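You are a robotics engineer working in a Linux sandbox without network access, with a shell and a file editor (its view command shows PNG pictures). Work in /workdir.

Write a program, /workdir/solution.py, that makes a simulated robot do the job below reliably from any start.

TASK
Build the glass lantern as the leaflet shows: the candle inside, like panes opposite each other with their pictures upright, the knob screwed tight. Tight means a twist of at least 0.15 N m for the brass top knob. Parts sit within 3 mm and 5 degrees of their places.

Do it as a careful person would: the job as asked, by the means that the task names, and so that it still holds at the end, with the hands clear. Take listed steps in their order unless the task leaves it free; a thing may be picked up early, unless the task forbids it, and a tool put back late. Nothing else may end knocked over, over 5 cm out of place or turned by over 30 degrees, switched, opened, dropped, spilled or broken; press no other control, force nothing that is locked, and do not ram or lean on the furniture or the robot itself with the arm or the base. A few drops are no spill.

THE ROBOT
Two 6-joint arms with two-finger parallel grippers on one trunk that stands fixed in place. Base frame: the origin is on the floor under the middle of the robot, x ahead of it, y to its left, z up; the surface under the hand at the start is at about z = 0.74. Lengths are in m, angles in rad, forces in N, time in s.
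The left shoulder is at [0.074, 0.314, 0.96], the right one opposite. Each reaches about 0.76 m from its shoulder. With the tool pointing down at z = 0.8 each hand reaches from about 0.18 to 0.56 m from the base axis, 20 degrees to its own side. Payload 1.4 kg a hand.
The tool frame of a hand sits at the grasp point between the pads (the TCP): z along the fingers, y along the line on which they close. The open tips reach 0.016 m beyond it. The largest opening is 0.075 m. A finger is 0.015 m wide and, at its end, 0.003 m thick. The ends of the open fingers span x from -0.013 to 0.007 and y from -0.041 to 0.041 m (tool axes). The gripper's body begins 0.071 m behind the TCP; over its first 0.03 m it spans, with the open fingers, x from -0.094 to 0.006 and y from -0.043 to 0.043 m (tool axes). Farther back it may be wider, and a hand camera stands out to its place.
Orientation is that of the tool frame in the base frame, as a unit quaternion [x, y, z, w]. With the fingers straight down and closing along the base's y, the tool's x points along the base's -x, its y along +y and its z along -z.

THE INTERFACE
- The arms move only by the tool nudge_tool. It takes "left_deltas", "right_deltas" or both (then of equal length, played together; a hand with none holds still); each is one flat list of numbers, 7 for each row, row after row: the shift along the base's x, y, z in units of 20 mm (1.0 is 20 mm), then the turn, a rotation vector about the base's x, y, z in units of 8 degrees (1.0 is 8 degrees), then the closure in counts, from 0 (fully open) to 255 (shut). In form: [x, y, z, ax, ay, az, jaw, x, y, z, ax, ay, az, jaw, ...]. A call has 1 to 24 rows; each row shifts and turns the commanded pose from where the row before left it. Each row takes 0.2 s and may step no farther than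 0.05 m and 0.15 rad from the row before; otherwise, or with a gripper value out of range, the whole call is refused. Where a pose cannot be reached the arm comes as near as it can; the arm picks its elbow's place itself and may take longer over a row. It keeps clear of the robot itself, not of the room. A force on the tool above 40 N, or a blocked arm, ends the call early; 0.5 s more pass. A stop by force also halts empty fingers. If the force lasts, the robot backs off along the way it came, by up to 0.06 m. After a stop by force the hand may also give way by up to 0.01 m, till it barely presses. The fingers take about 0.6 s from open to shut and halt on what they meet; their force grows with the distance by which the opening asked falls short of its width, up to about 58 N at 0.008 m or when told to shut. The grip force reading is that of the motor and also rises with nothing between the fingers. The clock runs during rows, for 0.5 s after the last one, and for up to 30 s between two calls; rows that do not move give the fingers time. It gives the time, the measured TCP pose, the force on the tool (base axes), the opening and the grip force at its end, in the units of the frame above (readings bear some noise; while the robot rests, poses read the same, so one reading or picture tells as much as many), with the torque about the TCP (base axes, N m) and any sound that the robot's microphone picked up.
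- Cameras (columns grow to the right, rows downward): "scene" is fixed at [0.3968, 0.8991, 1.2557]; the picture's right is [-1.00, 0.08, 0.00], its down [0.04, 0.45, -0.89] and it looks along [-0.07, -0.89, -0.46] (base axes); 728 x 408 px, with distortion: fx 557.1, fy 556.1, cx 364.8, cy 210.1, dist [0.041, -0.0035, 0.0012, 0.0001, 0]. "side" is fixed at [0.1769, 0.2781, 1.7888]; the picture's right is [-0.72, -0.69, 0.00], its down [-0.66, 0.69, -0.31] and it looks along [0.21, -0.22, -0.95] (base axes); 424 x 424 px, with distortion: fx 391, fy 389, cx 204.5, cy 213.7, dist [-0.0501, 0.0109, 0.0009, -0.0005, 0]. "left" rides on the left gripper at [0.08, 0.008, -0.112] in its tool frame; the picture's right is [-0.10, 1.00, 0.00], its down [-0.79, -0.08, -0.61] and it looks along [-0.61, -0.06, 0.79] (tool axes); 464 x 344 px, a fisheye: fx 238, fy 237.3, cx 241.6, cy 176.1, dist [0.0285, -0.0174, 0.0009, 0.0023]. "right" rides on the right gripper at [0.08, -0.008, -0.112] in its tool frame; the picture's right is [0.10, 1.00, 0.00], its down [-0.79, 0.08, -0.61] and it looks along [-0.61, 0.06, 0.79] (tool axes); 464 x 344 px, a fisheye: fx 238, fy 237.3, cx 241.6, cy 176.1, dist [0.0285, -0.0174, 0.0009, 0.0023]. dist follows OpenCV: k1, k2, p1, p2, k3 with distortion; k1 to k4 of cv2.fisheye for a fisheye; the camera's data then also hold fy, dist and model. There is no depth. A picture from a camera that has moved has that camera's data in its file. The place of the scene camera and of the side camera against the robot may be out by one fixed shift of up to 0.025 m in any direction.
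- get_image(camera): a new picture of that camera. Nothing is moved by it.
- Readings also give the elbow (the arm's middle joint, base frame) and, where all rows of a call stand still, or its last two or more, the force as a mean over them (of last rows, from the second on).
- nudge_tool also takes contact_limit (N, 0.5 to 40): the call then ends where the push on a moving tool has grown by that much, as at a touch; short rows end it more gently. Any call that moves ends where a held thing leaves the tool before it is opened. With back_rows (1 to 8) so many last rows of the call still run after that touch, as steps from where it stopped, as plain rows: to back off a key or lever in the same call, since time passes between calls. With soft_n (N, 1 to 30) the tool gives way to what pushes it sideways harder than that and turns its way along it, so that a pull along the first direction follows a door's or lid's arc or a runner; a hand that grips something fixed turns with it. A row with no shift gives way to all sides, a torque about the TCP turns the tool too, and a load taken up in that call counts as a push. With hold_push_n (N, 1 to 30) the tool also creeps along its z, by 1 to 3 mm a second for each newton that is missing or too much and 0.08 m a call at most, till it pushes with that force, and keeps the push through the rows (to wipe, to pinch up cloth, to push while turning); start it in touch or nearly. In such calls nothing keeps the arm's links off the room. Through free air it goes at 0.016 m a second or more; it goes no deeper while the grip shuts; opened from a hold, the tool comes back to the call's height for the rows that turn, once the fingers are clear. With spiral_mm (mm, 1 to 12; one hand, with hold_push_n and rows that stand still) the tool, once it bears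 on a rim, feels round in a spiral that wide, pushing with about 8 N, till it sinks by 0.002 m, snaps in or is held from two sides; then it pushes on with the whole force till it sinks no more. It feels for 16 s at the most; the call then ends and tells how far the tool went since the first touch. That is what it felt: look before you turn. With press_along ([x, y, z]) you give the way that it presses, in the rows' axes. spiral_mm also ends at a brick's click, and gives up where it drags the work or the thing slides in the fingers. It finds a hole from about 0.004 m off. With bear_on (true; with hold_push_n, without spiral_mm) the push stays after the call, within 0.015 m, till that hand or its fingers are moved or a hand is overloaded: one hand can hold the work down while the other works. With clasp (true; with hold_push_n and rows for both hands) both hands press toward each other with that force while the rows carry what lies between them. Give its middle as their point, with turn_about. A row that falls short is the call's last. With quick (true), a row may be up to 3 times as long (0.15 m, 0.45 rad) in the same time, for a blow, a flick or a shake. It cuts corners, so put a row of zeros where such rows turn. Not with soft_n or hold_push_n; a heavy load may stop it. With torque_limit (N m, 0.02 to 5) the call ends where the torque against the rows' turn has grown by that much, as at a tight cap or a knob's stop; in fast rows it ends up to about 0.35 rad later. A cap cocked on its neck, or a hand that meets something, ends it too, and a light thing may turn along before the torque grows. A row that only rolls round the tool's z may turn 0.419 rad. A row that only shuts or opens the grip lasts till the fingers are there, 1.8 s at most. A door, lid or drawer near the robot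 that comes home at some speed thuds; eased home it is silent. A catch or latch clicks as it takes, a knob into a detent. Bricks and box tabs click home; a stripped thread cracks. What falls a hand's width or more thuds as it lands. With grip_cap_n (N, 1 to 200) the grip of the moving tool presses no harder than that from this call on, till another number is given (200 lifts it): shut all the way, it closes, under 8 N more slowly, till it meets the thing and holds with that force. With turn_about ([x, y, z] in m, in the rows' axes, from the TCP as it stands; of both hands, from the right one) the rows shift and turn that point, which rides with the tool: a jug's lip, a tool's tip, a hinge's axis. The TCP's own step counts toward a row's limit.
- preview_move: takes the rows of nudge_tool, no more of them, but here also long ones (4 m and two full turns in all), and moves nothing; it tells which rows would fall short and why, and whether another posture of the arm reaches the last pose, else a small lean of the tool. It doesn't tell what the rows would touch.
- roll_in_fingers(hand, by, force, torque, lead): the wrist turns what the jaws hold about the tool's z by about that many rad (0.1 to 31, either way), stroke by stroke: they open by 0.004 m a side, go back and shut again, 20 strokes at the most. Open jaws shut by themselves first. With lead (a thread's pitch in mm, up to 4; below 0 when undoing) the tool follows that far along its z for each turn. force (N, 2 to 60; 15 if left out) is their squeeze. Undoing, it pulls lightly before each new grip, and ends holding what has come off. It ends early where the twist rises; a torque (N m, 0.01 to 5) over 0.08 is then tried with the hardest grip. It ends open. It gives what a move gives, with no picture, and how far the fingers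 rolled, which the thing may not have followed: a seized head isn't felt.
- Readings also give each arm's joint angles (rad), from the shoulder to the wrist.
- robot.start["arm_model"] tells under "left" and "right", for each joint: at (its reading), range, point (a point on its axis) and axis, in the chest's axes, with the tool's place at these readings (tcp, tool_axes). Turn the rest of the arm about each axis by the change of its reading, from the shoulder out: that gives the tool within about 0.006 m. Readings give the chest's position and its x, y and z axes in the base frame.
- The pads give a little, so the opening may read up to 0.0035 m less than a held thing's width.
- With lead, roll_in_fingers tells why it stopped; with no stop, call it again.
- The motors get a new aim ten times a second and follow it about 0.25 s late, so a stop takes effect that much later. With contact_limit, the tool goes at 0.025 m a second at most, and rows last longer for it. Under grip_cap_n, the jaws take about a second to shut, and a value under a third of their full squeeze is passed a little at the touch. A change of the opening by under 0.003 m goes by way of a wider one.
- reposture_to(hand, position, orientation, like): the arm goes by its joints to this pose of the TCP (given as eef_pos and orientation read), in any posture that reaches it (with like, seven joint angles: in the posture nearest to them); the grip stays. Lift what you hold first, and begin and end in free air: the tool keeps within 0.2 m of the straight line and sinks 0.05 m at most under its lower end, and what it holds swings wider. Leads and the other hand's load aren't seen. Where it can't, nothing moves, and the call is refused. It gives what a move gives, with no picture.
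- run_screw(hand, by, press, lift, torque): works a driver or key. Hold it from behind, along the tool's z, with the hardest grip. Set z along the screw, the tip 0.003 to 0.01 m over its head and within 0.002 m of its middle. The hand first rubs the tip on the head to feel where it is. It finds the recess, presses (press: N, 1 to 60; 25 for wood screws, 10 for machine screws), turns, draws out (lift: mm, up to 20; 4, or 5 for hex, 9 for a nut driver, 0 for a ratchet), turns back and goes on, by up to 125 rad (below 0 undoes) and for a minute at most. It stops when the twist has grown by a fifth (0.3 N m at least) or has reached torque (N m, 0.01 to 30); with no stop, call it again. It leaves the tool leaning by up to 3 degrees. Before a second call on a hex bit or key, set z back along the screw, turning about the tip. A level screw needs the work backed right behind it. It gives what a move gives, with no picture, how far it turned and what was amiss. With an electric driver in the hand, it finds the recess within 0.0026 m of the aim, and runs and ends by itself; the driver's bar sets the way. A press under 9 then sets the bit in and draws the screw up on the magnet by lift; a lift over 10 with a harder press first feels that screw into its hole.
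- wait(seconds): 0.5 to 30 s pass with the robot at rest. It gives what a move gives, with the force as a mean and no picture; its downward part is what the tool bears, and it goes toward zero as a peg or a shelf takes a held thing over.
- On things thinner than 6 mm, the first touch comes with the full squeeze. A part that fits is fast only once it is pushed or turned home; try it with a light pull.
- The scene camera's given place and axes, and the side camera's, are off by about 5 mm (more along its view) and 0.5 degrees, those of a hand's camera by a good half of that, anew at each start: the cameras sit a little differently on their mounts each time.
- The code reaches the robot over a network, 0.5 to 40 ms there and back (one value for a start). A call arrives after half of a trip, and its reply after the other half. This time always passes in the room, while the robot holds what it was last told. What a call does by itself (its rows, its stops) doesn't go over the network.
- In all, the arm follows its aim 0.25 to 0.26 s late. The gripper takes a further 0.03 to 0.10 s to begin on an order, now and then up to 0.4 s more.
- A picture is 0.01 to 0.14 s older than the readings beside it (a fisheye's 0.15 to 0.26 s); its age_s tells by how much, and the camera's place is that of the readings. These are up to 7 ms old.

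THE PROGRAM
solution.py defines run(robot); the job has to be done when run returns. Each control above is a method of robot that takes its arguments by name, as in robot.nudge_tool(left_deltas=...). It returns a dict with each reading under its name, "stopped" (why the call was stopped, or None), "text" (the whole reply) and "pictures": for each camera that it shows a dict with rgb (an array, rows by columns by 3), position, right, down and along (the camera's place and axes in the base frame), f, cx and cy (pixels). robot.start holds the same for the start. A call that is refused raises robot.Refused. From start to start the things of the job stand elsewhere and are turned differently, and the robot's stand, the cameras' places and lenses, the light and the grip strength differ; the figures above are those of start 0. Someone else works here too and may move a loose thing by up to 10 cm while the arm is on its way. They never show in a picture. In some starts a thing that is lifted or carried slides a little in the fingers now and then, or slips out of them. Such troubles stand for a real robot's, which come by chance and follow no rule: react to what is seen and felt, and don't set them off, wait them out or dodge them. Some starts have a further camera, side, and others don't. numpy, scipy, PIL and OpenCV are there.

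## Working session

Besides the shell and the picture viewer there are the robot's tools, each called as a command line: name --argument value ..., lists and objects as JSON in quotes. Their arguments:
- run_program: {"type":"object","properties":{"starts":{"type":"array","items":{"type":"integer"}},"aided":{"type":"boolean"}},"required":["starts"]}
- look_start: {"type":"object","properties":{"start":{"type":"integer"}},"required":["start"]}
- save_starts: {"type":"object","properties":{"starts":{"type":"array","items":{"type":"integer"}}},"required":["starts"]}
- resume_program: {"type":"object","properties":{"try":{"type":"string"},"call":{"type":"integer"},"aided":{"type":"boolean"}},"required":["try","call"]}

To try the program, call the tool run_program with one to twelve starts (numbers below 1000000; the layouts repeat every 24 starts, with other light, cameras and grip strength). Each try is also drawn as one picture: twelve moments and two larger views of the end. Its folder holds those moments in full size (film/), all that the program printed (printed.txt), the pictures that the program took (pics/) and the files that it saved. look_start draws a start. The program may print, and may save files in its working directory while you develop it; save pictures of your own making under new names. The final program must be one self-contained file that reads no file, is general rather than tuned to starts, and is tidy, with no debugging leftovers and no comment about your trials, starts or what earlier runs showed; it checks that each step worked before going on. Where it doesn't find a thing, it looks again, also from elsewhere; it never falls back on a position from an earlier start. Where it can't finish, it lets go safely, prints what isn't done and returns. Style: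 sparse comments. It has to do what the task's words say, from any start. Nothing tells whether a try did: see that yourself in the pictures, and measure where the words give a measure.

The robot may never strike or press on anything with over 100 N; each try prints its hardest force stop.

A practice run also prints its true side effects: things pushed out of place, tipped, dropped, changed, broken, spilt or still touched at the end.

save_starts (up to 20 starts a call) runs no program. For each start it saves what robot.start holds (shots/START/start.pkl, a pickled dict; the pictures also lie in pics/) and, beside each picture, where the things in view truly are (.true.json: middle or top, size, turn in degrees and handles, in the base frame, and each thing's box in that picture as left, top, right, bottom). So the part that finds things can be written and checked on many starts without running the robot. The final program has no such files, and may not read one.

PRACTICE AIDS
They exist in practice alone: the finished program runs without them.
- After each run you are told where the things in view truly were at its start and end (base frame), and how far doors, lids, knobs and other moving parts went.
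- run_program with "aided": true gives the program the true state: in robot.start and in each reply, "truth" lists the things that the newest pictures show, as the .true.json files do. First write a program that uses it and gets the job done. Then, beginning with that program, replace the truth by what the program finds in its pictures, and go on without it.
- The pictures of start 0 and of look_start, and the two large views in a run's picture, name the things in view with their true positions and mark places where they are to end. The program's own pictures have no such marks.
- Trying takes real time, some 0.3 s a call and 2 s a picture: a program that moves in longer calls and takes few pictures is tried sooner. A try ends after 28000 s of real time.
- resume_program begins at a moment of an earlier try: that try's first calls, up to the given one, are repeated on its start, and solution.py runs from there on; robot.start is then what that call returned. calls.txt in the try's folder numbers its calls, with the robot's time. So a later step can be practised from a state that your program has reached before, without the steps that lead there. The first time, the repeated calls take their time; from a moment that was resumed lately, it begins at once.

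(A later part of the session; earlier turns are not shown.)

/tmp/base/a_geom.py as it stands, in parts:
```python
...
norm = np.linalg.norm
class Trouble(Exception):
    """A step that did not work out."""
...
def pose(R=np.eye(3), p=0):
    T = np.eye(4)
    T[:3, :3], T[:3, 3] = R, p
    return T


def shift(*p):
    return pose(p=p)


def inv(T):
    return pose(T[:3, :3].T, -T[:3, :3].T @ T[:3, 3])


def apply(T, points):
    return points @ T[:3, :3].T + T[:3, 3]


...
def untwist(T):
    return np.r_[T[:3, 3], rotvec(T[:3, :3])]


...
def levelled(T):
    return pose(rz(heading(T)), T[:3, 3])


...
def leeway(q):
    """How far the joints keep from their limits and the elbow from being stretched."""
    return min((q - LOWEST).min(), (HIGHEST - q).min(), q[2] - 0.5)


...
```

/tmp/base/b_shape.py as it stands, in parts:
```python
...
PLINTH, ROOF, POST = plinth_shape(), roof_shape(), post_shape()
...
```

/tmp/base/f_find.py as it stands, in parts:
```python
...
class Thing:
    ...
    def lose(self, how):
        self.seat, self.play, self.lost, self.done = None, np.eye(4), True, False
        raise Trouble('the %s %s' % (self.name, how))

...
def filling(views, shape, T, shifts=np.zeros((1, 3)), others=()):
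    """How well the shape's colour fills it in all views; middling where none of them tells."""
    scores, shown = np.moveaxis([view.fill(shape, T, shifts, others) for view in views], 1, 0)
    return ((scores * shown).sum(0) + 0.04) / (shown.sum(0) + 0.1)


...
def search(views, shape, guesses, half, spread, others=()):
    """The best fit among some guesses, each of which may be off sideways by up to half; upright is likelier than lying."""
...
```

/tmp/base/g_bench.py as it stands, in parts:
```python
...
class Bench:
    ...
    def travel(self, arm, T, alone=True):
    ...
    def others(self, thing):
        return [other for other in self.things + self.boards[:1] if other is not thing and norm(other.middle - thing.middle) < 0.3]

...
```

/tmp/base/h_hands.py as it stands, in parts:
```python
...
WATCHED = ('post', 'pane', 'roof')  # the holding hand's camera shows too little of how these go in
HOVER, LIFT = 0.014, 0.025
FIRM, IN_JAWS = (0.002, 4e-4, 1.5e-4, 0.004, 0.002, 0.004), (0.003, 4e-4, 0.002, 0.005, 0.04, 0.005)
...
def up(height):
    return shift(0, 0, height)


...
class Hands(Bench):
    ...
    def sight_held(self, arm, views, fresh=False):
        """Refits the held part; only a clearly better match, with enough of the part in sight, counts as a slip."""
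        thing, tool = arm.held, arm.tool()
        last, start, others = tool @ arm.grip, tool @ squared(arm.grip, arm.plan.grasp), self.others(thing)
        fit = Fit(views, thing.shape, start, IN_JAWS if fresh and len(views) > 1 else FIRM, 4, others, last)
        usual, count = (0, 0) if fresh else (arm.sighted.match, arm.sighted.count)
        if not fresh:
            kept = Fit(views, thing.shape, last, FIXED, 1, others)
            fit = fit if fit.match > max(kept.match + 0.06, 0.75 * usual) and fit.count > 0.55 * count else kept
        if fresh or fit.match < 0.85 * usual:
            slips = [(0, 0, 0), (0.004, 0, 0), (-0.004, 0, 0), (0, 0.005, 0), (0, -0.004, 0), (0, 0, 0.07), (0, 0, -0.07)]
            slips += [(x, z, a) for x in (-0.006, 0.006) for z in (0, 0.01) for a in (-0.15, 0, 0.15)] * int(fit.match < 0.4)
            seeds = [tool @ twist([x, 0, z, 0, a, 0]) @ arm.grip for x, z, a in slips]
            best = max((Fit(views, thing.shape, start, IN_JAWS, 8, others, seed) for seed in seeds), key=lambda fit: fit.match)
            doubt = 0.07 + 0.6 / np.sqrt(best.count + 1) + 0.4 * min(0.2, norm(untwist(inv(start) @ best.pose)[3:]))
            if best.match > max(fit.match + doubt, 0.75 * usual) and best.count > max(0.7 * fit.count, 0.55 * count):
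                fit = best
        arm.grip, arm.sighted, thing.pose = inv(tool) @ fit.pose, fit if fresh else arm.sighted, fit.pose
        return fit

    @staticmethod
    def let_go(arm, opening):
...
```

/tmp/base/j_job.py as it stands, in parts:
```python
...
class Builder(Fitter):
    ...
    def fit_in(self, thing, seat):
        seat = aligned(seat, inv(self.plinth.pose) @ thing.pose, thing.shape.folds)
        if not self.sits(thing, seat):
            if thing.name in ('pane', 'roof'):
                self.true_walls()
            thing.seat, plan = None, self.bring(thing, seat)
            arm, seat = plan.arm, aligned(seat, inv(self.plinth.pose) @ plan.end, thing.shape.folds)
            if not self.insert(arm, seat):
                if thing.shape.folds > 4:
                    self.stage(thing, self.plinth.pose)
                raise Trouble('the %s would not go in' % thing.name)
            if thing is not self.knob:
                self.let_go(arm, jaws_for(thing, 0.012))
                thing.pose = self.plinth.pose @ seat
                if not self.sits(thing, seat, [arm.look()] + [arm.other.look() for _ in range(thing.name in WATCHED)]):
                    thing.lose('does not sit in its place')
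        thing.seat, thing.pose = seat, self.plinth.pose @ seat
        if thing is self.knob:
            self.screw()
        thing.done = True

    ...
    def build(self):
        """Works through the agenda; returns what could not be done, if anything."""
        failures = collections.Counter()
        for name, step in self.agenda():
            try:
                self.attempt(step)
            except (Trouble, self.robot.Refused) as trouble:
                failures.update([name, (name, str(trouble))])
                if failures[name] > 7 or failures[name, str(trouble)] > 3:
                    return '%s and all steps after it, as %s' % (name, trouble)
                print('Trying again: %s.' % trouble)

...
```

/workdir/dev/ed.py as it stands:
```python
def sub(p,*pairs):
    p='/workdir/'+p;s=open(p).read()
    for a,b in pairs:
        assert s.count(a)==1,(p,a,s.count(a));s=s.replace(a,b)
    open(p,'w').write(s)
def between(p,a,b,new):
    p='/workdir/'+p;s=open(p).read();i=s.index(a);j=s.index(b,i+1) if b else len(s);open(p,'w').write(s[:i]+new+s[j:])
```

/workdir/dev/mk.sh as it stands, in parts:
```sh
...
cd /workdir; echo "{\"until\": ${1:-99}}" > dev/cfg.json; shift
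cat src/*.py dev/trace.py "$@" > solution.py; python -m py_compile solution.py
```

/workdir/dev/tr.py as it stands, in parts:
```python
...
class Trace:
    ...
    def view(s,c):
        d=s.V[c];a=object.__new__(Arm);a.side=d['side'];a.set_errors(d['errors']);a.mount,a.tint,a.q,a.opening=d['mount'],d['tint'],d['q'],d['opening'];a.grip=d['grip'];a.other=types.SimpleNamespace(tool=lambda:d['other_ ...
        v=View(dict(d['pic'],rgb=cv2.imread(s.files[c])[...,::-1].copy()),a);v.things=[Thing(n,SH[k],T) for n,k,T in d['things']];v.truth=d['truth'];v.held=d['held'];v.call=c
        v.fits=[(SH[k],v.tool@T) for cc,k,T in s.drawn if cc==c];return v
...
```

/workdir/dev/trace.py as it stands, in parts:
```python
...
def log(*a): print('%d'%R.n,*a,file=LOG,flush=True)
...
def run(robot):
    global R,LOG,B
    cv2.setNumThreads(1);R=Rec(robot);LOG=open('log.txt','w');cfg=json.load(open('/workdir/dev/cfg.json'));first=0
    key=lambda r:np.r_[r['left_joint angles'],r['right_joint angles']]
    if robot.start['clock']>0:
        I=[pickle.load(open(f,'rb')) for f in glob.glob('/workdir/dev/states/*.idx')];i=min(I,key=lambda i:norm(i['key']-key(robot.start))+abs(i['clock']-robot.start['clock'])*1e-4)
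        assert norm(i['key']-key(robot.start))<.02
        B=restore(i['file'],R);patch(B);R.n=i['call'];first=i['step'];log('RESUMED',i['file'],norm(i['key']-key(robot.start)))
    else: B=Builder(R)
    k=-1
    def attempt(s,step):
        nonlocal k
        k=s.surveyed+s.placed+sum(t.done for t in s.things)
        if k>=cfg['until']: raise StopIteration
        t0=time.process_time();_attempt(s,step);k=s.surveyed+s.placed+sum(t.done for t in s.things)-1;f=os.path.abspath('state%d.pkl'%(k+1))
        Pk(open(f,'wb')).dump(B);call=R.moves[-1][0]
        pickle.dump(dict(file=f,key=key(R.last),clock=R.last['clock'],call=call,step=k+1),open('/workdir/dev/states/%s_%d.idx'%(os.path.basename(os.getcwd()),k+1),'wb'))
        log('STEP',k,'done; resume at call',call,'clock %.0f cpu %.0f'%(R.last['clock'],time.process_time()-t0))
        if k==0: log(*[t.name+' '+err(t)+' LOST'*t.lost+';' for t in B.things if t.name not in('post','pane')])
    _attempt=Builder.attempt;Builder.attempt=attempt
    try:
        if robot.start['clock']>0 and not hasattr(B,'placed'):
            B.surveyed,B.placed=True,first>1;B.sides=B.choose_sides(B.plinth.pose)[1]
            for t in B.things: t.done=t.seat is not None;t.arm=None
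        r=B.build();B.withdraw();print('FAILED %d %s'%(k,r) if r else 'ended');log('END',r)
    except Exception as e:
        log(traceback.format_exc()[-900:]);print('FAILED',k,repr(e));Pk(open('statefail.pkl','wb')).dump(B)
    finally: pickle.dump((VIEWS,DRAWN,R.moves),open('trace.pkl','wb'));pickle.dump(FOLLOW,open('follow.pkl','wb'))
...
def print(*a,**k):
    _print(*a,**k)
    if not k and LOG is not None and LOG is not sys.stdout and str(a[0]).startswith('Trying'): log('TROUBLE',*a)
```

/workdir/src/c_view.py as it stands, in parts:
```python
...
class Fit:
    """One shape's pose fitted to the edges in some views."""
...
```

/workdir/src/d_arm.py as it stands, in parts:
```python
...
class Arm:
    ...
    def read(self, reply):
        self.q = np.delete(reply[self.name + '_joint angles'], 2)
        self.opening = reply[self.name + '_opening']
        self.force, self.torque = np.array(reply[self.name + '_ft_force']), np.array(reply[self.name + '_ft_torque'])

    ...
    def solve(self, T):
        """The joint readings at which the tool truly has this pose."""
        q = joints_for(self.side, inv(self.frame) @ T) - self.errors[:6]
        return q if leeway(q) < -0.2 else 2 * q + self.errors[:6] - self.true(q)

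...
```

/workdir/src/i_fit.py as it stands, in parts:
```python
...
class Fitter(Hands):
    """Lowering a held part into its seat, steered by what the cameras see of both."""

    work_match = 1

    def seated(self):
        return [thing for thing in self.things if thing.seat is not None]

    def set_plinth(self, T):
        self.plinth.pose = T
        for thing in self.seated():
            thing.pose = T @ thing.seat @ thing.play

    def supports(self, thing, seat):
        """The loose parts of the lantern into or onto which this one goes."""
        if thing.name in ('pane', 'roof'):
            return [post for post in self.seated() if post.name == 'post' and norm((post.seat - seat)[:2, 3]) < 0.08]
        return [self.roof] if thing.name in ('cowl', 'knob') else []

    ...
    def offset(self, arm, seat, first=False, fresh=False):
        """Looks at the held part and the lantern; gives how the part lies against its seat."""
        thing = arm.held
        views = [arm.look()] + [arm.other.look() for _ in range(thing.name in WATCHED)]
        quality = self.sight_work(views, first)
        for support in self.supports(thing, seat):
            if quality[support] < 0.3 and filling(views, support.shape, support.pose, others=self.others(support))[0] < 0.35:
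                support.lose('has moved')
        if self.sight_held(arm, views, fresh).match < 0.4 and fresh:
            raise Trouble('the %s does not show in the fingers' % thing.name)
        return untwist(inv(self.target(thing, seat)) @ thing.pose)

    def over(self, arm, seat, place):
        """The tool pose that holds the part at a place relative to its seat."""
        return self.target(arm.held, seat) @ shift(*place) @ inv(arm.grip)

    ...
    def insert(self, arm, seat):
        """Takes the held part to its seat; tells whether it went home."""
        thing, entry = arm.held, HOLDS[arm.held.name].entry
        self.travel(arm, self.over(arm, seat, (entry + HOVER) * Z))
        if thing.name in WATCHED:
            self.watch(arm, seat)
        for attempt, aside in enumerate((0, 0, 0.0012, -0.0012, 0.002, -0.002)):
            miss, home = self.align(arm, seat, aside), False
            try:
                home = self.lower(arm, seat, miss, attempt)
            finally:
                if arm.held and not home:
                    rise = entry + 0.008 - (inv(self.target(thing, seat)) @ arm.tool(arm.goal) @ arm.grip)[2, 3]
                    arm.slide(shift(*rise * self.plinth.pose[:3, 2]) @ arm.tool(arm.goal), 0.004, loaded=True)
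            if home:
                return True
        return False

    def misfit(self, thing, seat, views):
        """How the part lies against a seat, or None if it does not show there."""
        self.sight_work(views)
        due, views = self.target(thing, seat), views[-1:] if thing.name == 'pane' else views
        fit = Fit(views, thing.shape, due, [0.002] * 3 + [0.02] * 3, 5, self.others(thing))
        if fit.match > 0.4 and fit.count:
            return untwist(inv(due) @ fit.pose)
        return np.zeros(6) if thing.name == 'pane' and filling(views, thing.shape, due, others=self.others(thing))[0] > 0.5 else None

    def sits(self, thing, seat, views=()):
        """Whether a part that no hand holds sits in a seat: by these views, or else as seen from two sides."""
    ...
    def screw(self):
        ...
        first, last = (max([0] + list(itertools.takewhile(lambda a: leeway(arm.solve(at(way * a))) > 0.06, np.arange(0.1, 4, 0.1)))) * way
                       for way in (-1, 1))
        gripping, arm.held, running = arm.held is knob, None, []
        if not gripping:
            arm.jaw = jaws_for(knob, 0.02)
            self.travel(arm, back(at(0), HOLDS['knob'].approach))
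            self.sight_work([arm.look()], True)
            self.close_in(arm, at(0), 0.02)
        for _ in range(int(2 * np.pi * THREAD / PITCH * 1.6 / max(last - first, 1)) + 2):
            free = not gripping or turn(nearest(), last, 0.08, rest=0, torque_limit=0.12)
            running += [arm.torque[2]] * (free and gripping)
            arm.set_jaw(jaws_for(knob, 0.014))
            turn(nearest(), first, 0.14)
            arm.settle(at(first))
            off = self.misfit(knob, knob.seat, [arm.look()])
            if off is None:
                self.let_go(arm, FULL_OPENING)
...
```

```bash
cd /workdir; python - <<'E'
exec(open('/workdir/dev/ed.py').read())
sub('src/h_hands.py',("""                fit = best
        arm.grip, arm.sighted""","""                fit = best
        if fresh and thing.name in ('post', 'pane'):  # their long edges tell nothing of a slide along them
            best = max((Fit(views, thing.shape, fit.pose @ up(-z), IN_JAWS, 4, others) for z in (0.007, 0.014, 0.021, 0.028)), key=lambda fit: fit.match)
            fit = best if best.match > fit.match + 0.05 and best.count > 0.7 * fit.count and len(views) > 1 else fit
        arm.grip, arm.sighted"""))
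sub('src/i_fit.py',("""        for support in self.supports(thing, seat):
            if quality[support] < 0.3 and filling(views, support.shape, support.pose, others=self.others(support))[0] < 0.35:
                support.lose('has moved')
""","""        for support in self.supports(thing, seat) if first or thing.name == 'pane' else ():
            faint = quality[support] < 0.3 and support not in self.proven
            if faint and filling(views, support.shape, support.pose, others=self.others(support))[0] < 0.35:
                support.lose('does not show in its place')
"""),
("""    work_match = 1
""","""    work_match, proven = 1, ()
"""),
("""        self.travel(arm, self.over(arm, seat, (entry + HOVER) * Z))
        if thing.name in WATCHED:
""","""        places = [self.over(arm, seat, (entry + HOVER + h * (thing.name in WATCHED)) * Z) for h in (0.02, 0.015, 0.01, 0.005, 0)]
        self.travel(arm, next((T for T in places if leeway(arm.solve(T)) > 0.01), places[-1]))  # the part may have slid down
        if thing.name in WATCHED:
"""),
("""        if fit.match > 0.4 and fit.count:
            return untwist(inv(due) @ fit.pose)
        return np.zeros(6) if thing.name == 'pane' and filling(views, thing.shape, due, others=self.others(thing))[0] > 0.5 else None
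""","""        filled = filling(views, thing.shape, due, others=self.others(thing))[0] > 0.5
        if fit.count and fit.match > (0.2 if filled and thing is self.knob else 0.4):
            return untwist(inv(due) @ fit.pose)
        return np.zeros(6) if filled and thing.name == 'pane' else None
"""),
("max(last - first, 1)) + 2","max(last - first, 0.5)) + 2"))
sub('src/j_job.py',("""        if not self.sits(thing, seat):
            if thing.name in ('pane', 'roof'):
""","""        if self.sits(thing, seat):
            self.proven += (thing,)
        else:
            if thing.name in ('pane', 'roof'):
"""),("""                raise Trouble('the %s would not go in' % thing.name)
            if thing is not self.knob:
""","""                raise Trouble('the %s would not go in' % thing.name)
            self.proven = ()
            if thing is not self.knob:
"""))
E
cat > /tmp/kf.py <<'E'
import sys
sys.argv=['x'];exec(open('/workdir/dev/tr.py').read())
t=Trace('036_start61')
for c in(623,660,695,726,755):
    v=t.view(c);sh,T=v.fits[-1];oth=[x for x in v.things if x.name not in('knob','board')]
    print(c,filling([v],sh,T,others=oth),filling([v],sh,shift(.03,0,0)@T,others=oth))
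t=Trace('036_start56')
for c in(214,216,220,238,244):
    v=t.view(c);tr=[np.array(x['centre']) for x in v.truth if x['name']=='grooved post'];p=[x for x in v.things if x.name=='post'][2];oth=[x for x in v.things if x is not p and x.name!='board']
    T=p.pose.copy();ctr=min(tr,key=lambda x:norm(x-p.middle));T[:2,3]=ctr[:2]+[.002,-.001]
    f=search([v],POST,[levelled(T)],.008,None,oth);print(c,f.match,f.fill,(apply(f.pose,POST.middle)-ctr)*1e3)
E
OMP_NUM_THREADS=1 python /tmp/kf.py; K=pane V=1 OMP_NUM_THREADS=1 timeout 200 python dev/replay.py 036_start58 2>&1 | head -12 | cut -c1-200
```

```text
623 [0.83] [0.07]
660 [0.83] [0.07]
695 [0.8] [0.06]
726 [0.81] [0.04]
755 [0.82] [0.07]
214 0.8826461768417783 0.7245532018187147 [-0.34 -0.11  0.48]
216 0.871520177502836 0.7578089148474441 [1.26 1.2  0.4 ]
220 0.8833169885625629 0.726190982650189 [-0.13 -0.38  0.42]
238 0.8608395419981891 0.6713702361807763 [1.41 0.86 0.02]
244 0.8564893435781549 0.6834490261551369 [ 0.38  1.05 -0.06]
297 pane True off [-15.12   1.87 129.38] [-0.18  8.98  1.75] err [ 1.32 -0.19  1.65] g [-12.07   0.55 -15.22] [-0.04  8.93  0.51] m0.82
036_start58 307 the post does not show in its place
317 pane True off [-23.16  -4.74 120.36] [ 0.41 10.15  5.45] err [ 1.91 -4.18  2.44] g [-18.19  -0.07 -18.18] [-0.03 10.04  0.05] m0.82
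036_start58 327 the post does not show in its place
356 pane True off [-40.96   5.85  97.52] [-0.68  7.5  -0.36] err [-0.64 -0.21  1.01] g [  1.34  -0.22 -23.53] [-0.24 -1.12 -0.1 ] m0.82
362 pane False off [  2.27   1.1  106.86] [-0.29  0.22  0.55] err [1.73 0.89 0.86] g [  2.29  -0.21 -23.15] [-0.19 -1.07 -0.09] m0.82
368 pane False off [  1.54   0.64 110.06] [ 0.19 -0.14  0.92] err [1.59 1.02 0.06] g [  1.51   0.15 -22.98] [-0.13 -1.21  0.23] m0.82
371 pane False off [  1.79  -0.26 109.22] [ 0.06 -0.13  0.32] err [1.43 1.02 1.22] g [  1.51   0.15 -22.98] [-0.13 -1.21  0.23] m0.82
374 pane False off [  0.95  -0.16 109.25] [ 0.1  -0.15  0.34] err [0.76 0.16 1.25] g [  1.83  -0.23 -22.69] [-0.2  -1.19 -0.14] m0.82
377 pane False off [-0.57  0.85 98.96] [-0.02  0.21  0.74] err [1.82 0.89 0.96] g [  1.83  -0.23 -22.69] [-0.2  -1.19 -0.14] m0.82
380 pane False off [-1.48  2.02 88.36] [-0.14 -0.14 -0.47] err [1.27 0.51 1.36] g [  1.83  -0.23 -22.69] [-0.2  -1.19 -0.14] m0.82
383 pane False off [ 0.78  8.26 36.58] [ 0.52  0.05 -3.54] err [-0.45  0.49  0.57] g [  0.05   0.28 -23.25] [-0.1  -1.15  0.03] m0.82
```

```bash
cd /workdir; python - <<'E'
exec(open('/workdir/dev/ed.py').read())
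sub('src/j_job.py',("""            except (Trouble, self.robot.Refused) as trouble:
                failures""","""            except Exception as trouble:
                failures"""),("""            except (Trouble, self.robot.Refused) as trouble:
                print('The %s hand""","""            except Exception as trouble:
                print('The %s hand"""))
sub('dev/trace.py',("""        if k>=cfg['until']: raise StopIteration
        t0=time.process_time();_attempt(s,step);""","""        if k>=cfg['until']: raise KeyboardInterrupt
        t0=time.process_time()
        try: _attempt(s,step)
        except Exception as e:
            if not isinstance(e,Trouble): log('Error',traceback.format_exc()[-900:])
            raise
        """),("    except Exception as e:\n        log(traceback","    except BaseException as e:\n        log(traceback"))
E
dev/mk.sh 99; OMP_NUM_THREADS=1 timeout 300 python dev/fake.py /workdir/runs/036_start56 2>&1 | tail -3 | cut -c1-300
```

```text
56 plin:l0/0.5 ->0.36,0.11,30 cup:l0/0.5 cand:l0/0.5 post:l0/0.5 w17/24 post:l0/0.5 w26/24 post:l0/0.5 w50/28 post:l0/0.6 w39/28 pane:l-10/0.8 w22/28 pane:l0/0.7 w7/24 pane:l0/0.7 w26/24 pane:l-10/1.0 w17/24 roof:l-20/0.9 w60/28 cowl:r-20/1.0 knob:l0/0.7 span4.0 16s
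```

run_program --starts '[64,65,66,67,68,69,70,71,72,55,58,60]' --aided true

```text
start 64: the program ran to its end; ended at 685 s after 433 calls; force stops 0; side effects: none; picture: runs/037_start64/film.png
truly, at the start (base frame, m): lantern plinth middle [0.432, -0.046, 0.753], turned -65.0 degrees; grooved post middle [0.306, 0.124, 0.818], turned -85.0 degrees; grooved post middle [0.369, 0.13, 0.818], turned -85.0 degrees; grooved post middle [0.433, 0.135, 0.818], turned -85.0 degrees; grooved post middle [0.497, 0.14, 0.818], turned -85.0 degrees; sand dollar pane middle [0.362, 0.249, 0.805], turned -85.0 degrees; starfish pane middle [0.299, 0.244, 0.805], turned -85.0 degrees; starfish pane middle [0.426, 0.255, 0.805], turned -85.0 degrees; sand dollar pane middle [0.49, 0.26, 0.805], turned -85.0 degrees; brass candle cup middle [0.312, -0.538, 0.752], turned -3.0 degrees; stub candle middle [0.24, -0.429, 0.758], turned -26.0 degrees; lantern roof middle [0.424, -0.293, 0.781], turned 117.0 degrees; copper cowl middle [0.555, -0.467, 0.755], turned 83.0 degrees; brass top knob middle [0.299, -0.243, 0.754], turned 111.0 degrees; roof board middle [0.398, -0.38, 0.746], turned -90.0 degrees; pane board middle [0.394, 0.212, 0.749], turned -85.0 degrees
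truly, at the end (base frame, m): lantern plinth middle [0.28, -0.045, 0.753], turned -15.0 degrees; grooved post middle [0.341, -0.009, 0.826], turned -107.0 degrees; grooved post middle [0.244, 0.017, 0.826], turned -105.0 degrees; grooved post middle [0.218, -0.08, 0.826], turned 166.0 degrees; grooved post middle [0.315, -0.106, 0.826], turned -103.0 degrees; sand dollar pane middle [0.292, 0.004, 0.825], turned -15.0 degrees; starfish pane middle [0.232, -0.031, 0.825], turned -105.0 degrees; starfish pane middle [0.327, -0.057, 0.825], turned -105.0 degrees; sand dollar pane middle [0.491, 0.26, 0.805], turned -85.0 degrees; brass candle cup middle [0.279, -0.044, 0.766], turned 87.0 degrees; stub candle middle [0.279, -0.043, 0.776], turned 64.0 degrees; lantern roof middle [0.424, -0.293, 0.781], turned 117.0 degrees; copper cowl middle [0.555, -0.467, 0.755], turned 83.0 degrees; brass top knob middle [0.299, -0.243, 0.754], turned 111.0 degrees; roof board middle [0.398, -0.38, 0.746], turned -90.0 degrees; pane board middle [0.394, 0.212, 0.749], turned -85.0 degrees
Trying again: there is no way to carry the pane.
Trying again: there is no way to carry the pane.
Trying again: there is no way to carry the pane.
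FAILED 11 the pane and all steps after it, as there is no way to carry the pane

start 65: the program ran to its end; ended at 1203 s after 728 calls; force stops 0; side effects: none; picture: runs/037_start65/film.png
truly, at the start (base frame, m): lantern plinth middle [0.536, 0.053, 0.753], turned 57.0 degrees; grooved post middle [0.352, 0.29, 0.818], turned -90.0 degrees; grooved post middle [0.416, 0.29, 0.818], turned -90.0 degrees; grooved post middle [0.48, 0.29, 0.818], turned -90.0 degrees; grooved post middle [0.544, 0.29, 0.818], turned -90.0 degrees; sand dollar pane middle [0.419, 0.41, 0.805], turned -90.0 degrees; starfish pane middle [0.355, 0.41, 0.805], turned -90.0 degrees; starfish pane middle [0.483, 0.41, 0.805], turned -90.0 degrees; sand dollar pane middle [0.547, 0.41, 0.805], turned -90.0 degrees; brass candle cup middle [0.328, -0.22, 0.764], turned 42.0 degrees; stub candle middle [0.531, -0.369, 0.764], turned -155.0 degrees; lantern roof middle [0.494, -0.215, 0.781], turned 76.0 degrees; copper cowl middle [0.287, -0.044, 0.748], turned 103.0 degrees; brass top knob middle [0.36, -0.049, 0.754], turned -105.0 degrees; roof board middle [0.435, -0.232, 0.746], turned -89.0 degrees; pane board middle [0.448, 0.37, 0.749], turned -90.0 degrees
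truly, at the end (base frame, m): lantern plinth middle [0.326, 0.102, 0.753], turned 105.0 degrees; grooved post middle [0.362, 0.163, 0.826], turned -75.0 degrees; grooved post middle [0.265, 0.138, 0.826], turned -165.0 degrees; grooved post middle [0.29, 0.041, 0.826], turned -76.0 degrees; grooved post middle [0.387, 0.066, 0.826], turned -165.0 degrees; sand dollar pane middle [0.314, 0.151, 0.825], turned -166.0 degrees; starfish pane middle [0.374, 0.114, 0.825], turned 104.0 degrees; starfish pane middle [0.277, 0.09, 0.825], turned 104.0 degrees; sand dollar pane middle [0.338, 0.054, 0.825], turned -166.0 degrees; brass candle cup middle [0.326, 0.102, 0.766], turned -3.0 degrees; stub candle middle [0.326, 0.103, 0.776], turned 72.0 degrees; lantern roof middle [0.326, 0.102, 0.915], turned 104.0 degrees; copper cowl middle [0.325, 0.102, 0.926], turned 88.0 degrees; brass top knob middle [0.326, 0.102, 0.948], turned -54.0 degrees; pane board middle [0.448, 0.37, 0.749], turned -90.0 degrees; roof board middle [0.435, -0.232, 0.746], turned -89.0 degrees
ended

start 66: the program ran to its end; ended at 1329 s after 779 calls; force stops 0; side effects: none; picture: runs/037_start66/film.png
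truly, at the start (base frame, m): lantern plinth middle [0.399, 0.142, 0.753], turned 56.0 degrees; grooved post middle [0.347, 0.322, 0.818], turned -93.0 degrees; grooved post middle [0.411, 0.319, 0.818], turned -93.0 degrees; grooved post middle [0.475, 0.316, 0.818], turned -93.0 degrees; grooved post middle [0.539, 0.313, 0.818], turned -93.0 degrees; sand dollar pane middle [0.42, 0.439, 0.805], turned -93.0 degrees; starfish pane middle [0.356, 0.442, 0.805], turned -93.0 degrees; starfish pane middle [0.484, 0.436, 0.805], turned -93.0 degrees; sand dollar pane middle [0.548, 0.433, 0.805], turned -93.0 degrees; brass candle cup middle [0.351, -0.262, 0.764], turned 105.0 degrees; stub candle middle [0.276, -0.194, 0.758], turned -1.0 degrees; lantern roof middle [0.51, -0.149, 0.781], turned 93.0 degrees; copper cowl middle [0.476, -0.319, 0.76], turned 150.0 degrees; brass top knob middle [0.606, -0.328, 0.754], turned 171.0 degrees; pane board middle [0.447, 0.398, 0.749], turned -93.0 degrees; roof board middle [0.448, -0.23, 0.746], turned -90.0 degrees
truly, at the end (base frame, m): lantern plinth middle [0.34, 0.121, 0.753], turned 30.0 degrees; grooved post middle [0.359, 0.189, 0.826], turned -150.0 degrees; grooved post middle [0.272, 0.139, 0.826], turned -150.0 degrees; grooved post middle [0.321, 0.053, 0.826], turned -151.0 degrees; grooved post middle [0.408, 0.102, 0.826], turned -151.0 degrees; sand dollar pane middle [0.316, 0.165, 0.825], turned -151.0 degrees; starfish pane middle [0.384, 0.145, 0.825], turned 119.0 degrees; starfish pane middle [0.296, 0.097, 0.825], turned 119.0 degrees; sand dollar pane middle [0.364, 0.077, 0.825], turned -151.0 degrees; brass candle cup middle [0.34, 0.121, 0.766], turned 74.0 degrees; stub candle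 middle [0.34, 0.12, 0.776], turned -77.0 degrees; lantern roof middle [0.34, 0.121, 0.915], turned 119.0 degrees; copper cowl middle [0.34, 0.121, 0.926], turned -151.0 degrees; brass top knob middle [0.34, 0.121, 0.948], turned 176.0 degrees; pane board middle [0.447, 0.398, 0.749], turned -93.0 degrees; roof board middle [0.448, -0.23, 0.746], turned -90.0 degrees
Trying again: the plinth or the roof does not show.
ended

start 67: the program ran to its end; ended at 1177 s after 681 calls; force stops 0; side effects: none; picture: runs/037_start67/film.png
truly, at the start (base frame, m): lantern plinth middle [0.357, -0.099, 0.753], turned 110.0 degrees; grooved post middle [0.297, 0.133, 0.818], turned -90.0 degrees; grooved post middle [0.361, 0.134, 0.818], turned -90.0 degrees; grooved post middle [0.425, 0.135, 0.818], turned -90.0 degrees; grooved post middle [0.489, 0.135, 0.818], turned -90.0 degrees; sand dollar pane middle [0.363, 0.254, 0.805], turned -90.0 degrees; starfish pane middle [0.299, 0.253, 0.805], turned -90.0 degrees; starfish pane middle [0.427, 0.255, 0.805], turned -90.0 degrees; sand dollar pane middle [0.491, 0.255, 0.805], turned -90.0 degrees; brass candle cup middle [0.316, -0.369, 0.764], turned -42.0 degrees; stub candle middle [0.414, -0.546, 0.758], turned 162.0 degrees; lantern roof middle [0.448, -0.34, 0.781], turned -90.0 degrees; copper cowl middle [0.331, -0.46, 0.76], turned 24.0 degrees; brass top knob middle [0.285, -0.232, 0.754], turned 19.0 degrees; pane board middle [0.392, 0.214, 0.749], turned -90.0 degrees; roof board middle [0.398, -0.38, 0.746], turned -90.0 degrees
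truly, at the end (base frame, m): lantern plinth middle [0.323, -0.072, 0.753], turned 165.0 degrees; grooved post middle [0.385, -0.037, 0.826], turned -106.0 degrees; grooved post middle [0.289, -0.011, 0.826], turned 165.0 degrees; grooved post middle [0.262, -0.107, 0.826], turned 164.0 degrees; grooved post middle [0.358, -0.134, 0.826], turned -106.0 degrees; sand dollar pane middle [0.275, -0.058, 0.825], turned -106.0 degrees; starfish pane middle [0.337, -0.024, 0.825], turned -16.0 degrees; starfish pane middle [0.309, -0.12, 0.825], turned -16.0 degrees; sand dollar pane middle [0.371, -0.085, 0.825], turned -106.0 degrees; brass candle cup middle [0.323, -0.072, 0.766], turned 17.0 degrees; stub candle middle [0.323, -0.071, 0.776], turned -78.0 degrees; lantern roof middle [0.323, -0.072, 0.915], turned -16.0 degrees; copper cowl middle [0.323, -0.072, 0.926], turned 114.0 degrees; brass top knob middle [0.323, -0.072, 0.948], turned 38.0 degrees; roof board middle [0.398, -0.38, 0.746], turned -90.0 degrees; pane board middle [0.392, 0.214, 0.749], turned -89.0 degrees
ended

start 68: the program ran to its end; ended at 1179 s after 666 calls; force stops 0; side effects: none; picture: runs/037_start68/film.png
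truly, at the start (base frame, m): lantern plinth middle [0.317, 0.058, 0.753], turned -37.0 degrees; grooved post middle [0.303, 0.233, 0.818], turned -85.0 degrees; grooved post middle [0.367, 0.238, 0.818], turned -85.0 degrees; grooved post middle [0.431, 0.243, 0.818], turned -85.0 degrees; grooved post middle [0.495, 0.249, 0.818], turned -85.0 degrees; sand dollar pane middle [0.361, 0.358, 0.805], turned -85.0 degrees; starfish pane middle [0.297, 0.353, 0.805], turned -85.0 degrees; starfish pane middle [0.424, 0.363, 0.805], turned -85.0 degrees; sand dollar pane middle [0.488, 0.368, 0.805], turned -85.0 degrees; brass candle cup middle [0.303, -0.415, 0.759], turned 132.0 degrees; stub candle middle [0.464, -0.367, 0.77], turned 173.0 degrees; lantern roof middle [0.365, -0.2, 0.781], turned 167.0 degrees; copper cowl middle [0.387, -0.382, 0.76], turned 22.0 degrees; brass top knob middle [0.56, -0.261, 0.754], turned 60.0 degrees; roof board middle [0.398, -0.28, 0.746], turned -90.0 degrees; pane board middle [0.393, 0.321, 0.749], turned -85.0 degrees
truly, at the end (base frame, m): lantern plinth middle [0.309, 0.061, 0.753], turned -78.0 degrees; grooved post middle [0.347, 0.121, 0.826], turned -168.0 degrees; grooved post middle [0.249, 0.1, 0.826], turned -168.0 degrees; grooved post middle [0.27, 0.002, 0.826], turned -168.0 degrees; grooved post middle [0.368, 0.023, 0.826], turned -78.0 degrees; sand dollar pane middle [0.358, 0.072, 0.825], turned 102.0 degrees; starfish pane middle [0.299, 0.111, 0.825], turned -169.0 degrees; starfish pane middle [0.318, 0.012, 0.825], turned -169.0 degrees; sand dollar pane middle [0.26, 0.052, 0.825], turned 102.0 degrees; brass candle cup middle [0.309, 0.062, 0.766], turned -88.0 degrees; stub candle middle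 [0.309, 0.062, 0.776], turned -112.0 degrees; lantern roof middle [0.308, 0.061, 0.915], turned -168.0 degrees; copper cowl middle [0.308, 0.062, 0.926], turned 95.0 degrees; brass top knob middle [0.308, 0.061, 0.948], turned -160.0 degrees; pane board middle [0.393, 0.321, 0.749], turned -85.0 degrees; roof board middle [0.398, -0.28, 0.746], turned -90.0 degrees
ended

start 69: the program ran to its end; ended at 1212 s after 702 calls; force stops 0; side effects: none; picture: runs/037_start69/film.png
truly, at the start (base frame, m): lantern plinth middle [0.362, 0.021, 0.753], turned -79.0 degrees; grooved post middle [0.352, 0.19, 0.818], turned -90.0 degrees; grooved post middle [0.416, 0.19, 0.818], turned -90.0 degrees; grooved post middle [0.48, 0.19, 0.818], turned -90.0 degrees; grooved post middle [0.544, 0.19, 0.818], turned -90.0 degrees; sand dollar pane middle [0.419, 0.31, 0.805], turned -90.0 degrees; starfish pane middle [0.355, 0.31, 0.805], turned -90.0 degrees; starfish pane middle [0.483, 0.31, 0.805], turned -90.0 degrees; sand dollar pane middle [0.547, 0.31, 0.805], turned -90.0 degrees; brass candle cup middle [0.55, -0.054, 0.752], turned -15.0 degrees; stub candle middle [0.357, -0.378, 0.77], turned -173.0 degrees; lantern roof middle [0.5, -0.292, 0.781], turned -93.0 degrees; copper cowl middle [0.429, -0.477, 0.748], turned 14.0 degrees; brass top knob middle [0.331, -0.243, 0.766], turned -130.0 degrees; pane board middle [0.448, 0.27, 0.749], turned -90.0 degrees; roof board middle [0.448, -0.329, 0.746], turned -93.0 degrees
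truly, at the end (base frame, m): lantern plinth middle [0.326, 0.06, 0.753], turned -105.0 degrees; grooved post middle [0.388, 0.095, 0.826], turned -105.0 degrees; grooved post middle [0.291, 0.122, 0.826], turned -106.0 degrees; grooved post middle [0.265, 0.026, 0.826], turned -16.0 degrees; grooved post middle [0.361, -0.001, 0.826], turned -106.0 degrees; sand dollar pane middle [0.34, 0.109, 0.825], turned 164.0 degrees; starfish pane middle [0.278, 0.074, 0.825], turned 74.0 degrees; starfish pane middle [0.374, 0.046, 0.825], turned 74.0 degrees; sand dollar pane middle [0.312, 0.012, 0.825], turned 164.0 degrees; brass candle cup middle [0.326, 0.061, 0.766], turned 14.0 degrees; stub candle middle [0.326, 0.063, 0.776], turned -98.0 degrees; lantern roof middle [0.326, 0.06, 0.915], turned -16.0 degrees; copper cowl middle [0.327, 0.061, 0.926], turned 163.0 degrees; brass top knob middle [0.326, 0.06, 0.948], turned -100.0 degrees; roof board middle [0.448, -0.329, 0.746], turned -93.0 degrees; pane board middle [0.448, 0.27, 0.749], turned -90.0 degrees
ended

start 70: the program ran to its end; ended at 1478 s after 902 calls; force stops 0; side effects: none; picture: runs/037_start70/film.png
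truly, at the start (base frame, m): lantern plinth middle [0.437, 0.171, 0.753], turned -1.0 degrees; grooved post middle [0.397, 0.351, 0.818], turned -89.0 degrees; grooved post middle [0.461, 0.353, 0.818], turned -89.0 degrees; grooved post middle [0.525, 0.354, 0.818], turned -89.0 degrees; grooved post middle [0.589, 0.356, 0.818], turned -89.0 degrees; sand dollar pane middle [0.462, 0.473, 0.805], turned -89.0 degrees; starfish pane middle [0.398, 0.471, 0.805], turned -89.0 degrees; starfish pane middle [0.525, 0.474, 0.805], turned -89.0 degrees; sand dollar pane middle [0.589, 0.476, 0.805], turned -89.0 degrees; brass candle cup middle [0.383, -0.063, 0.764], turned 86.0 degrees; stub candle middle [0.37, 0.01, 0.758], turned -35.0 degrees; lantern roof middle [0.591, -0.07, 0.781], turned -105.0 degrees; copper cowl middle [0.5, -0.298, 0.76], turned 116.0 degrees; brass top knob middle [0.581, -0.351, 0.754], turned -131.0 degrees; roof board middle [0.498, -0.18, 0.746], turned -90.0 degrees; pane board middle [0.491, 0.434, 0.749], turned -89.0 degrees
truly, at the end (base frame, m): lantern plinth middle [0.388, 0.089, 0.753], turned 15.0 degrees; grooved post middle [0.423, 0.151, 0.826], turned -75.0 degrees; grooved post middle [0.326, 0.125, 0.826], turned -165.0 degrees; grooved post middle [0.352, 0.028, 0.826], turned -165.0 degrees; grooved post middle [0.449, 0.054, 0.826], turned -165.0 degrees; sand dollar pane middle [0.375, 0.138, 0.825], turned -166.0 degrees; starfish pane middle [0.436, 0.102, 0.825], turned 104.0 degrees; starfish pane middle [0.339, 0.077, 0.825], turned 104.0 degrees; sand dollar pane middle [0.4, 0.041, 0.825], turned -166.0 degrees; brass candle cup middle [0.388, 0.089, 0.766], turned 26.0 degrees; stub candle middle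 [0.389, 0.09, 0.776], turned -110.0 degrees; lantern roof middle [0.388, 0.089, 0.915], turned -75.0 degrees; copper cowl middle [0.388, 0.09, 0.926], turned -123.0 degrees; brass top knob middle [0.388, 0.089, 0.948], turned 100.0 degrees; pane board middle [0.484, 0.433, 0.749], turned -89.0 degrees
Trying again: the cowl was missed.
ended

start 71: the program ran to its end; ended at 828 s after 452 calls; force stops 0; side effects: none; picture: runs/037_start71/film.png
truly, at the start (base frame, m): lantern plinth middle [0.35, 0.022, 0.753], turned -117.0 degrees; grooved post middle [0.352, 0.24, 0.818], turned -90.0 degrees; grooved post middle [0.416, 0.24, 0.818], turned -90.0 degrees; grooved post middle [0.48, 0.24, 0.818], turned -90.0 degrees; grooved post middle [0.544, 0.24, 0.818], turned -90.0 degrees; sand dollar pane middle [0.419, 0.36, 0.805], turned -90.0 degrees; starfish pane middle [0.355, 0.36, 0.805], turned -90.0 degrees; starfish pane middle [0.483, 0.36, 0.805], turned -90.0 degrees; sand dollar pane middle [0.547, 0.36, 0.805], turned -90.0 degrees; brass candle cup middle [0.563, -0.422, 0.759], turned -93.0 degrees; stub candle middle [0.613, -0.296, 0.758], turned -159.0 degrees; lantern roof middle [0.551, -0.126, 0.777], turned -172.0 degrees; copper cowl middle [0.472, -0.263, 0.76], turned 51.0 degrees; brass top knob middle [0.408, -0.227, 0.766], turned -102.0 degrees; pane board middle [0.448, 0.32, 0.749], turned -90.0 degrees; roof board middle [0.432, -0.274, 0.746], turned -94.0 degrees
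truly, at the end (base frame, m): lantern plinth middle [0.373, 0.086, 0.753], turned -151.0 degrees; grooved post middle [0.352, 0.24, 0.818], turned -90.0 degrees; grooved post middle [0.416, 0.24, 0.818], turned -90.0 degrees; grooved post middle [0.48, 0.24, 0.818], turned -90.0 degrees; grooved post middle [0.544, 0.24, 0.818], turned -90.0 degrees; sand dollar pane middle [0.419, 0.36, 0.805], turned -90.0 degrees; starfish pane middle [0.355, 0.36, 0.805], turned -90.0 degrees; starfish pane middle [0.483, 0.36, 0.805], turned -90.0 degrees; sand dollar pane middle [0.547, 0.36, 0.805], turned -90.0 degrees; brass candle cup middle [0.372, 0.087, 0.766], turned 132.0 degrees; stub candle middle [0.372, 0.085, 0.776], turned -114.0 degrees; lantern roof middle [0.551, -0.126, 0.777], turned -172.0 degrees; copper cowl middle [0.472, -0.263, 0.76], turned 51.0 degrees; brass top knob middle [0.408, -0.227, 0.766], turned -102.0 degrees; pane board middle [0.448, 0.32, 0.749], turned -90.0 degrees; roof board middle [0.432, -0.274, 0.746], turned -94.0 degrees
Trying again: the post is not where it was.
Trying again: the post cannot be found.
Trying again: the post cannot be found.
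Trying again: the post cannot be found.
FAILED 4 the post and all steps after it, as the post cannot be found

start 72: the program ran to its end; ended at 1187 s after 677 calls; force stops 0; side effects: none; picture: runs/037_start72/film.png
truly, at the start (base frame, m): lantern plinth middle [0.543, 0.082, 0.753], turned 158.0 degrees; grooved post middle [0.347, 0.305, 0.818], turned -93.0 degrees; grooved post middle [0.411, 0.302, 0.818], turned -93.0 degrees; grooved post middle [0.475, 0.299, 0.818], turned -93.0 degrees; grooved post middle [0.539, 0.296, 0.818], turned -93.0 degrees; sand dollar pane middle [0.42, 0.422, 0.805], turned -93.0 degrees; starfish pane middle [0.356, 0.425, 0.805], turned -93.0 degrees; starfish pane middle [0.483, 0.419, 0.805], turned -93.0 degrees; sand dollar pane middle [0.547, 0.416, 0.805], turned -93.0 degrees; brass candle cup middle [0.399, 0.103, 0.752], turned 119.0 degrees; stub candle middle [0.553, -0.298, 0.77], turned -100.0 degrees; lantern roof middle [0.515, -0.147, 0.781], turned 126.0 degrees; copper cowl middle [0.484, -0.372, 0.755], turned 166.0 degrees; brass top knob middle [0.393, -0.071, 0.754], turned 88.0 degrees; roof board middle [0.448, -0.23, 0.746], turned -90.0 degrees; pane board middle [0.447, 0.38, 0.749], turned -93.0 degrees
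truly, at the end (base frame, m): lantern plinth middle [0.357, 0.103, 0.753], turned -150.0 degrees; grooved post middle [0.376, 0.171, 0.826], turned -150.0 degrees; grooved post middle [0.289, 0.121, 0.826], turned -151.0 degrees; grooved post middle [0.338, 0.034, 0.826], turned -151.0 degrees; grooved post middle [0.425, 0.084, 0.826], turned -150.0 degrees; sand dollar pane middle [0.333, 0.146, 0.825], turned -151.0 degrees; starfish pane middle [0.401, 0.127, 0.825], turned 119.0 degrees; starfish pane middle [0.313, 0.078, 0.825], turned 119.0 degrees; sand dollar pane middle [0.381, 0.059, 0.825], turned -151.0 degrees; brass candle cup middle [0.357, 0.102, 0.766], turned 119.0 degrees; stub candle middle [0.356, 0.102, 0.776], turned -70.0 degrees; lantern roof middle [0.357, 0.103, 0.915], turned 119.0 degrees; copper cowl middle [0.358, 0.103, 0.926], turned -61.0 degrees; brass top knob middle [0.357, 0.103, 0.948], turned 63.0 degrees; pane board middle [0.446, 0.38, 0.749], turned -93.0 degrees; roof board middle [0.448, -0.23, 0.746], turned -90.0 degrees
ended

start 55: the program ran to its end; ended at 1245 s after 739 calls; force stops 0; side effects: none; picture: runs/037_start55/film.png
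truly, at the start (base frame, m): lantern plinth middle [0.539, -0.014, 0.753], turned -84.0 degrees; grooved post middle [0.347, 0.143, 0.818], turned -92.0 degrees; grooved post middle [0.411, 0.141, 0.818], turned -92.0 degrees; grooved post middle [0.475, 0.139, 0.818], turned -92.0 degrees; grooved post middle [0.539, 0.137, 0.818], turned -92.0 degrees; sand dollar pane middle [0.418, 0.261, 0.805], turned -92.0 degrees; starfish pane middle [0.354, 0.262, 0.805], turned -92.0 degrees; starfish pane middle [0.482, 0.259, 0.805], turned -92.0 degrees; sand dollar pane middle [0.545, 0.257, 0.805], turned -92.0 degrees; brass candle cup middle [0.28, -0.202, 0.752], turned -9.0 degrees; stub candle middle [0.45, -0.462, 0.77], turned 20.0 degrees; lantern roof middle [0.511, -0.301, 0.781], turned -151.0 degrees; copper cowl middle [0.337, -0.475, 0.76], turned 0.0 degrees; brass top knob middle [0.575, -0.519, 0.754], turned 113.0 degrees; pane board middle [0.445, 0.22, 0.749], turned -92.0 degrees; roof board middle [0.461, -0.375, 0.746], turned -93.0 degrees
truly, at the end (base frame, m): lantern plinth middle [0.336, -0.031, 0.753], turned -90.0 degrees; grooved post middle [0.386, 0.019, 0.826], turned -90.0 degrees; grooved post middle [0.286, 0.019, 0.826], turned 180.0 degrees; grooved post middle [0.286, -0.081, 0.826], turned 180.0 degrees; grooved post middle [0.386, -0.081, 0.826], turned 180.0 degrees; sand dollar pane middle [0.386, -0.032, 0.825], turned -91.0 degrees; starfish pane middle [0.336, 0.019, 0.825], turned -1.0 degrees; starfish pane middle [0.335, -0.081, 0.825], turned -1.0 degrees; sand dollar pane middle [0.286, -0.03, 0.825], turned -91.0 degrees; brass candle cup middle [0.336, -0.031, 0.766], turned 25.0 degrees; stub candle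 middle [0.333, -0.032, 0.776], turned 95.0 degrees; lantern roof middle [0.336, -0.031, 0.915], turned 180.0 degrees; copper cowl middle [0.336, -0.031, 0.926], turned 74.0 degrees; brass top knob middle [0.336, -0.031, 0.948], turned -61.0 degrees; roof board middle [0.461, -0.375, 0.746], turned -93.0 degrees; pane board middle [0.444, 0.22, 0.749], turned -91.0 degrees
Trying again: the cup slipped out of the fingers.
ended

start 58: the program ran to its end; ended at 1432 s after 992 calls; force stops 0; side effects: none; picture: runs/037_start58/film.png
truly, at the start (base frame, m): lantern plinth middle [0.493, 0.102, 0.753], turned 147.0 degrees; grooved post middle [0.352, 0.29, 0.818], turned -90.0 degrees; grooved post middle [0.416, 0.29, 0.818], turned -90.0 degrees; grooved post middle [0.48, 0.29, 0.818], turned -90.0 degrees; grooved post middle [0.544, 0.29, 0.818], turned -90.0 degrees; sand dollar pane middle [0.419, 0.41, 0.805], turned -90.0 degrees; starfish pane middle [0.355, 0.41, 0.805], turned -90.0 degrees; starfish pane middle [0.483, 0.41, 0.805], turned -90.0 degrees; sand dollar pane middle [0.547, 0.41, 0.805], turned -90.0 degrees; brass candle cup middle [0.471, -0.302, 0.764], turned -23.0 degrees; stub candle middle [0.334, -0.027, 0.758], turned -13.0 degrees; lantern roof middle [0.508, -0.097, 0.78], turned 73.0 degrees; copper cowl middle [0.386, -0.354, 0.759], turned -95.0 degrees; brass top knob middle [0.601, -0.284, 0.754], turned 67.0 degrees; pane board middle [0.448, 0.37, 0.749], turned -90.0 degrees; roof board middle [0.448, -0.23, 0.746], turned -90.0 degrees
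truly, at the end (base frame, m): lantern plinth middle [0.354, 0.12, 0.753], turned 120.0 degrees; grooved post middle [0.373, 0.188, 0.826], turned -149.0 degrees; grooved post middle [0.286, 0.138, 0.826], turned -150.0 degrees; grooved post middle [0.335, 0.051, 0.826], turned -150.0 degrees; grooved post middle [0.423, 0.101, 0.826], turned -150.0 degrees; sand dollar pane middle [0.329, 0.163, 0.825], turned -150.0 degrees; starfish pane middle [0.398, 0.145, 0.825], turned 120.0 degrees; starfish pane middle [0.31, 0.095, 0.825], turned 120.0 degrees; sand dollar pane middle [0.38, 0.077, 0.825], turned -150.0 degrees; brass candle cup middle [0.353, 0.119, 0.766], turned 127.0 degrees; stub candle middle [0.353, 0.119, 0.776], turned 19.0 degrees; lantern roof middle [0.354, 0.12, 0.915], turned 30.0 degrees; copper cowl middle [0.355, 0.121, 0.926], turned 55.0 degrees; brass top knob middle [0.277, -0.01, 0.754], turned -122.0 degrees; pane board middle [0.448, 0.37, 0.749], turned -90.0 degrees; roof board middle [0.448, -0.23, 0.746], turned -90.0 degrees
Trying again: the knob slipped out of the fingers.
Trying again: the knob would not go in.
Trying again: the knob would not go in.
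Trying again: the knob would not go in.
Trying again: the knob slipped out of the fingers.
FAILED 14 the knob and all steps after it, as the knob would not go in

start 60: the program ran to its end; ended at 1270 s after 799 calls; force stops 0; side effects: none; picture: runs/037_start60/film.png
truly, at the start (base frame, m): lantern plinth middle [0.443, -0.008, 0.753], turned -136.0 degrees; grooved post middle [0.302, 0.187, 0.818], turned -90.0 degrees; grooved post middle [0.366, 0.187, 0.818], turned -90.0 degrees; grooved post middle [0.43, 0.188, 0.818], turned -90.0 degrees; grooved post middle [0.494, 0.188, 0.818], turned -90.0 degrees; sand dollar pane middle [0.368, 0.307, 0.805], turned -90.0 degrees; starfish pane middle [0.304, 0.307, 0.805], turned -90.0 degrees; starfish pane middle [0.432, 0.308, 0.805], turned -90.0 degrees; sand dollar pane middle [0.496, 0.308, 0.805], turned -90.0 degrees; brass candle cup middle [0.286, -0.436, 0.764], turned -66.0 degrees; stub candle middle [0.419, -0.497, 0.758], turned 81.0 degrees; lantern roof middle [0.433, -0.232, 0.781], turned 161.0 degrees; copper cowl middle [0.268, -0.339, 0.76], turned -100.0 degrees; brass top knob middle [0.475, -0.404, 0.766], turned 143.0 degrees; roof board middle [0.396, -0.324, 0.746], turned -88.0 degrees; pane board middle [0.397, 0.267, 0.749], turned -90.0 degrees
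truly, at the end (base frame, m): lantern plinth middle [0.311, 0.03, 0.753], turned 165.0 degrees; grooved post middle [0.276, 0.091, 0.826], turned -102.0 degrees; grooved post middle [0.25, -0.006, 0.826], turned 165.0 degrees; grooved post middle [0.347, -0.032, 0.826], turned 165.0 degrees; grooved post middle [0.372, 0.066, 0.826], turned -15.0 degrees; sand dollar pane middle [0.263, 0.042, 0.825], turned 75.0 degrees; starfish pane middle [0.324, 0.079, 0.825], turned 165.0 degrees; starfish pane middle [0.299, -0.019, 0.825], turned 165.0 degrees; sand dollar pane middle [0.359, 0.016, 0.825], turned 75.0 degrees; brass candle cup middle [0.311, 0.03, 0.766], turned 9.0 degrees; stub candle middle [0.312, 0.028, 0.776], turned 156.0 degrees; lantern roof middle [0.434, -0.233, 0.781], turned 161.0 degrees; copper cowl middle [0.268, -0.339, 0.76], turned -100.0 degrees; brass top knob middle [0.475, -0.404, 0.766], turned 143.0 degrees; roof board middle [0.396, -0.324, 0.746], turned -88.0 degrees; pane board middle [0.397, 0.267, 0.749], turned -90.0 degrees
Trying again: the pane would not go in.
Trying again: the post does not show in its place.
Trying again: the post cannot be found.
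Trying again: the post cannot be found.
Trying again: the post cannot be found.
FAILED 11 the post and all steps after it, as the post cannot be found
```

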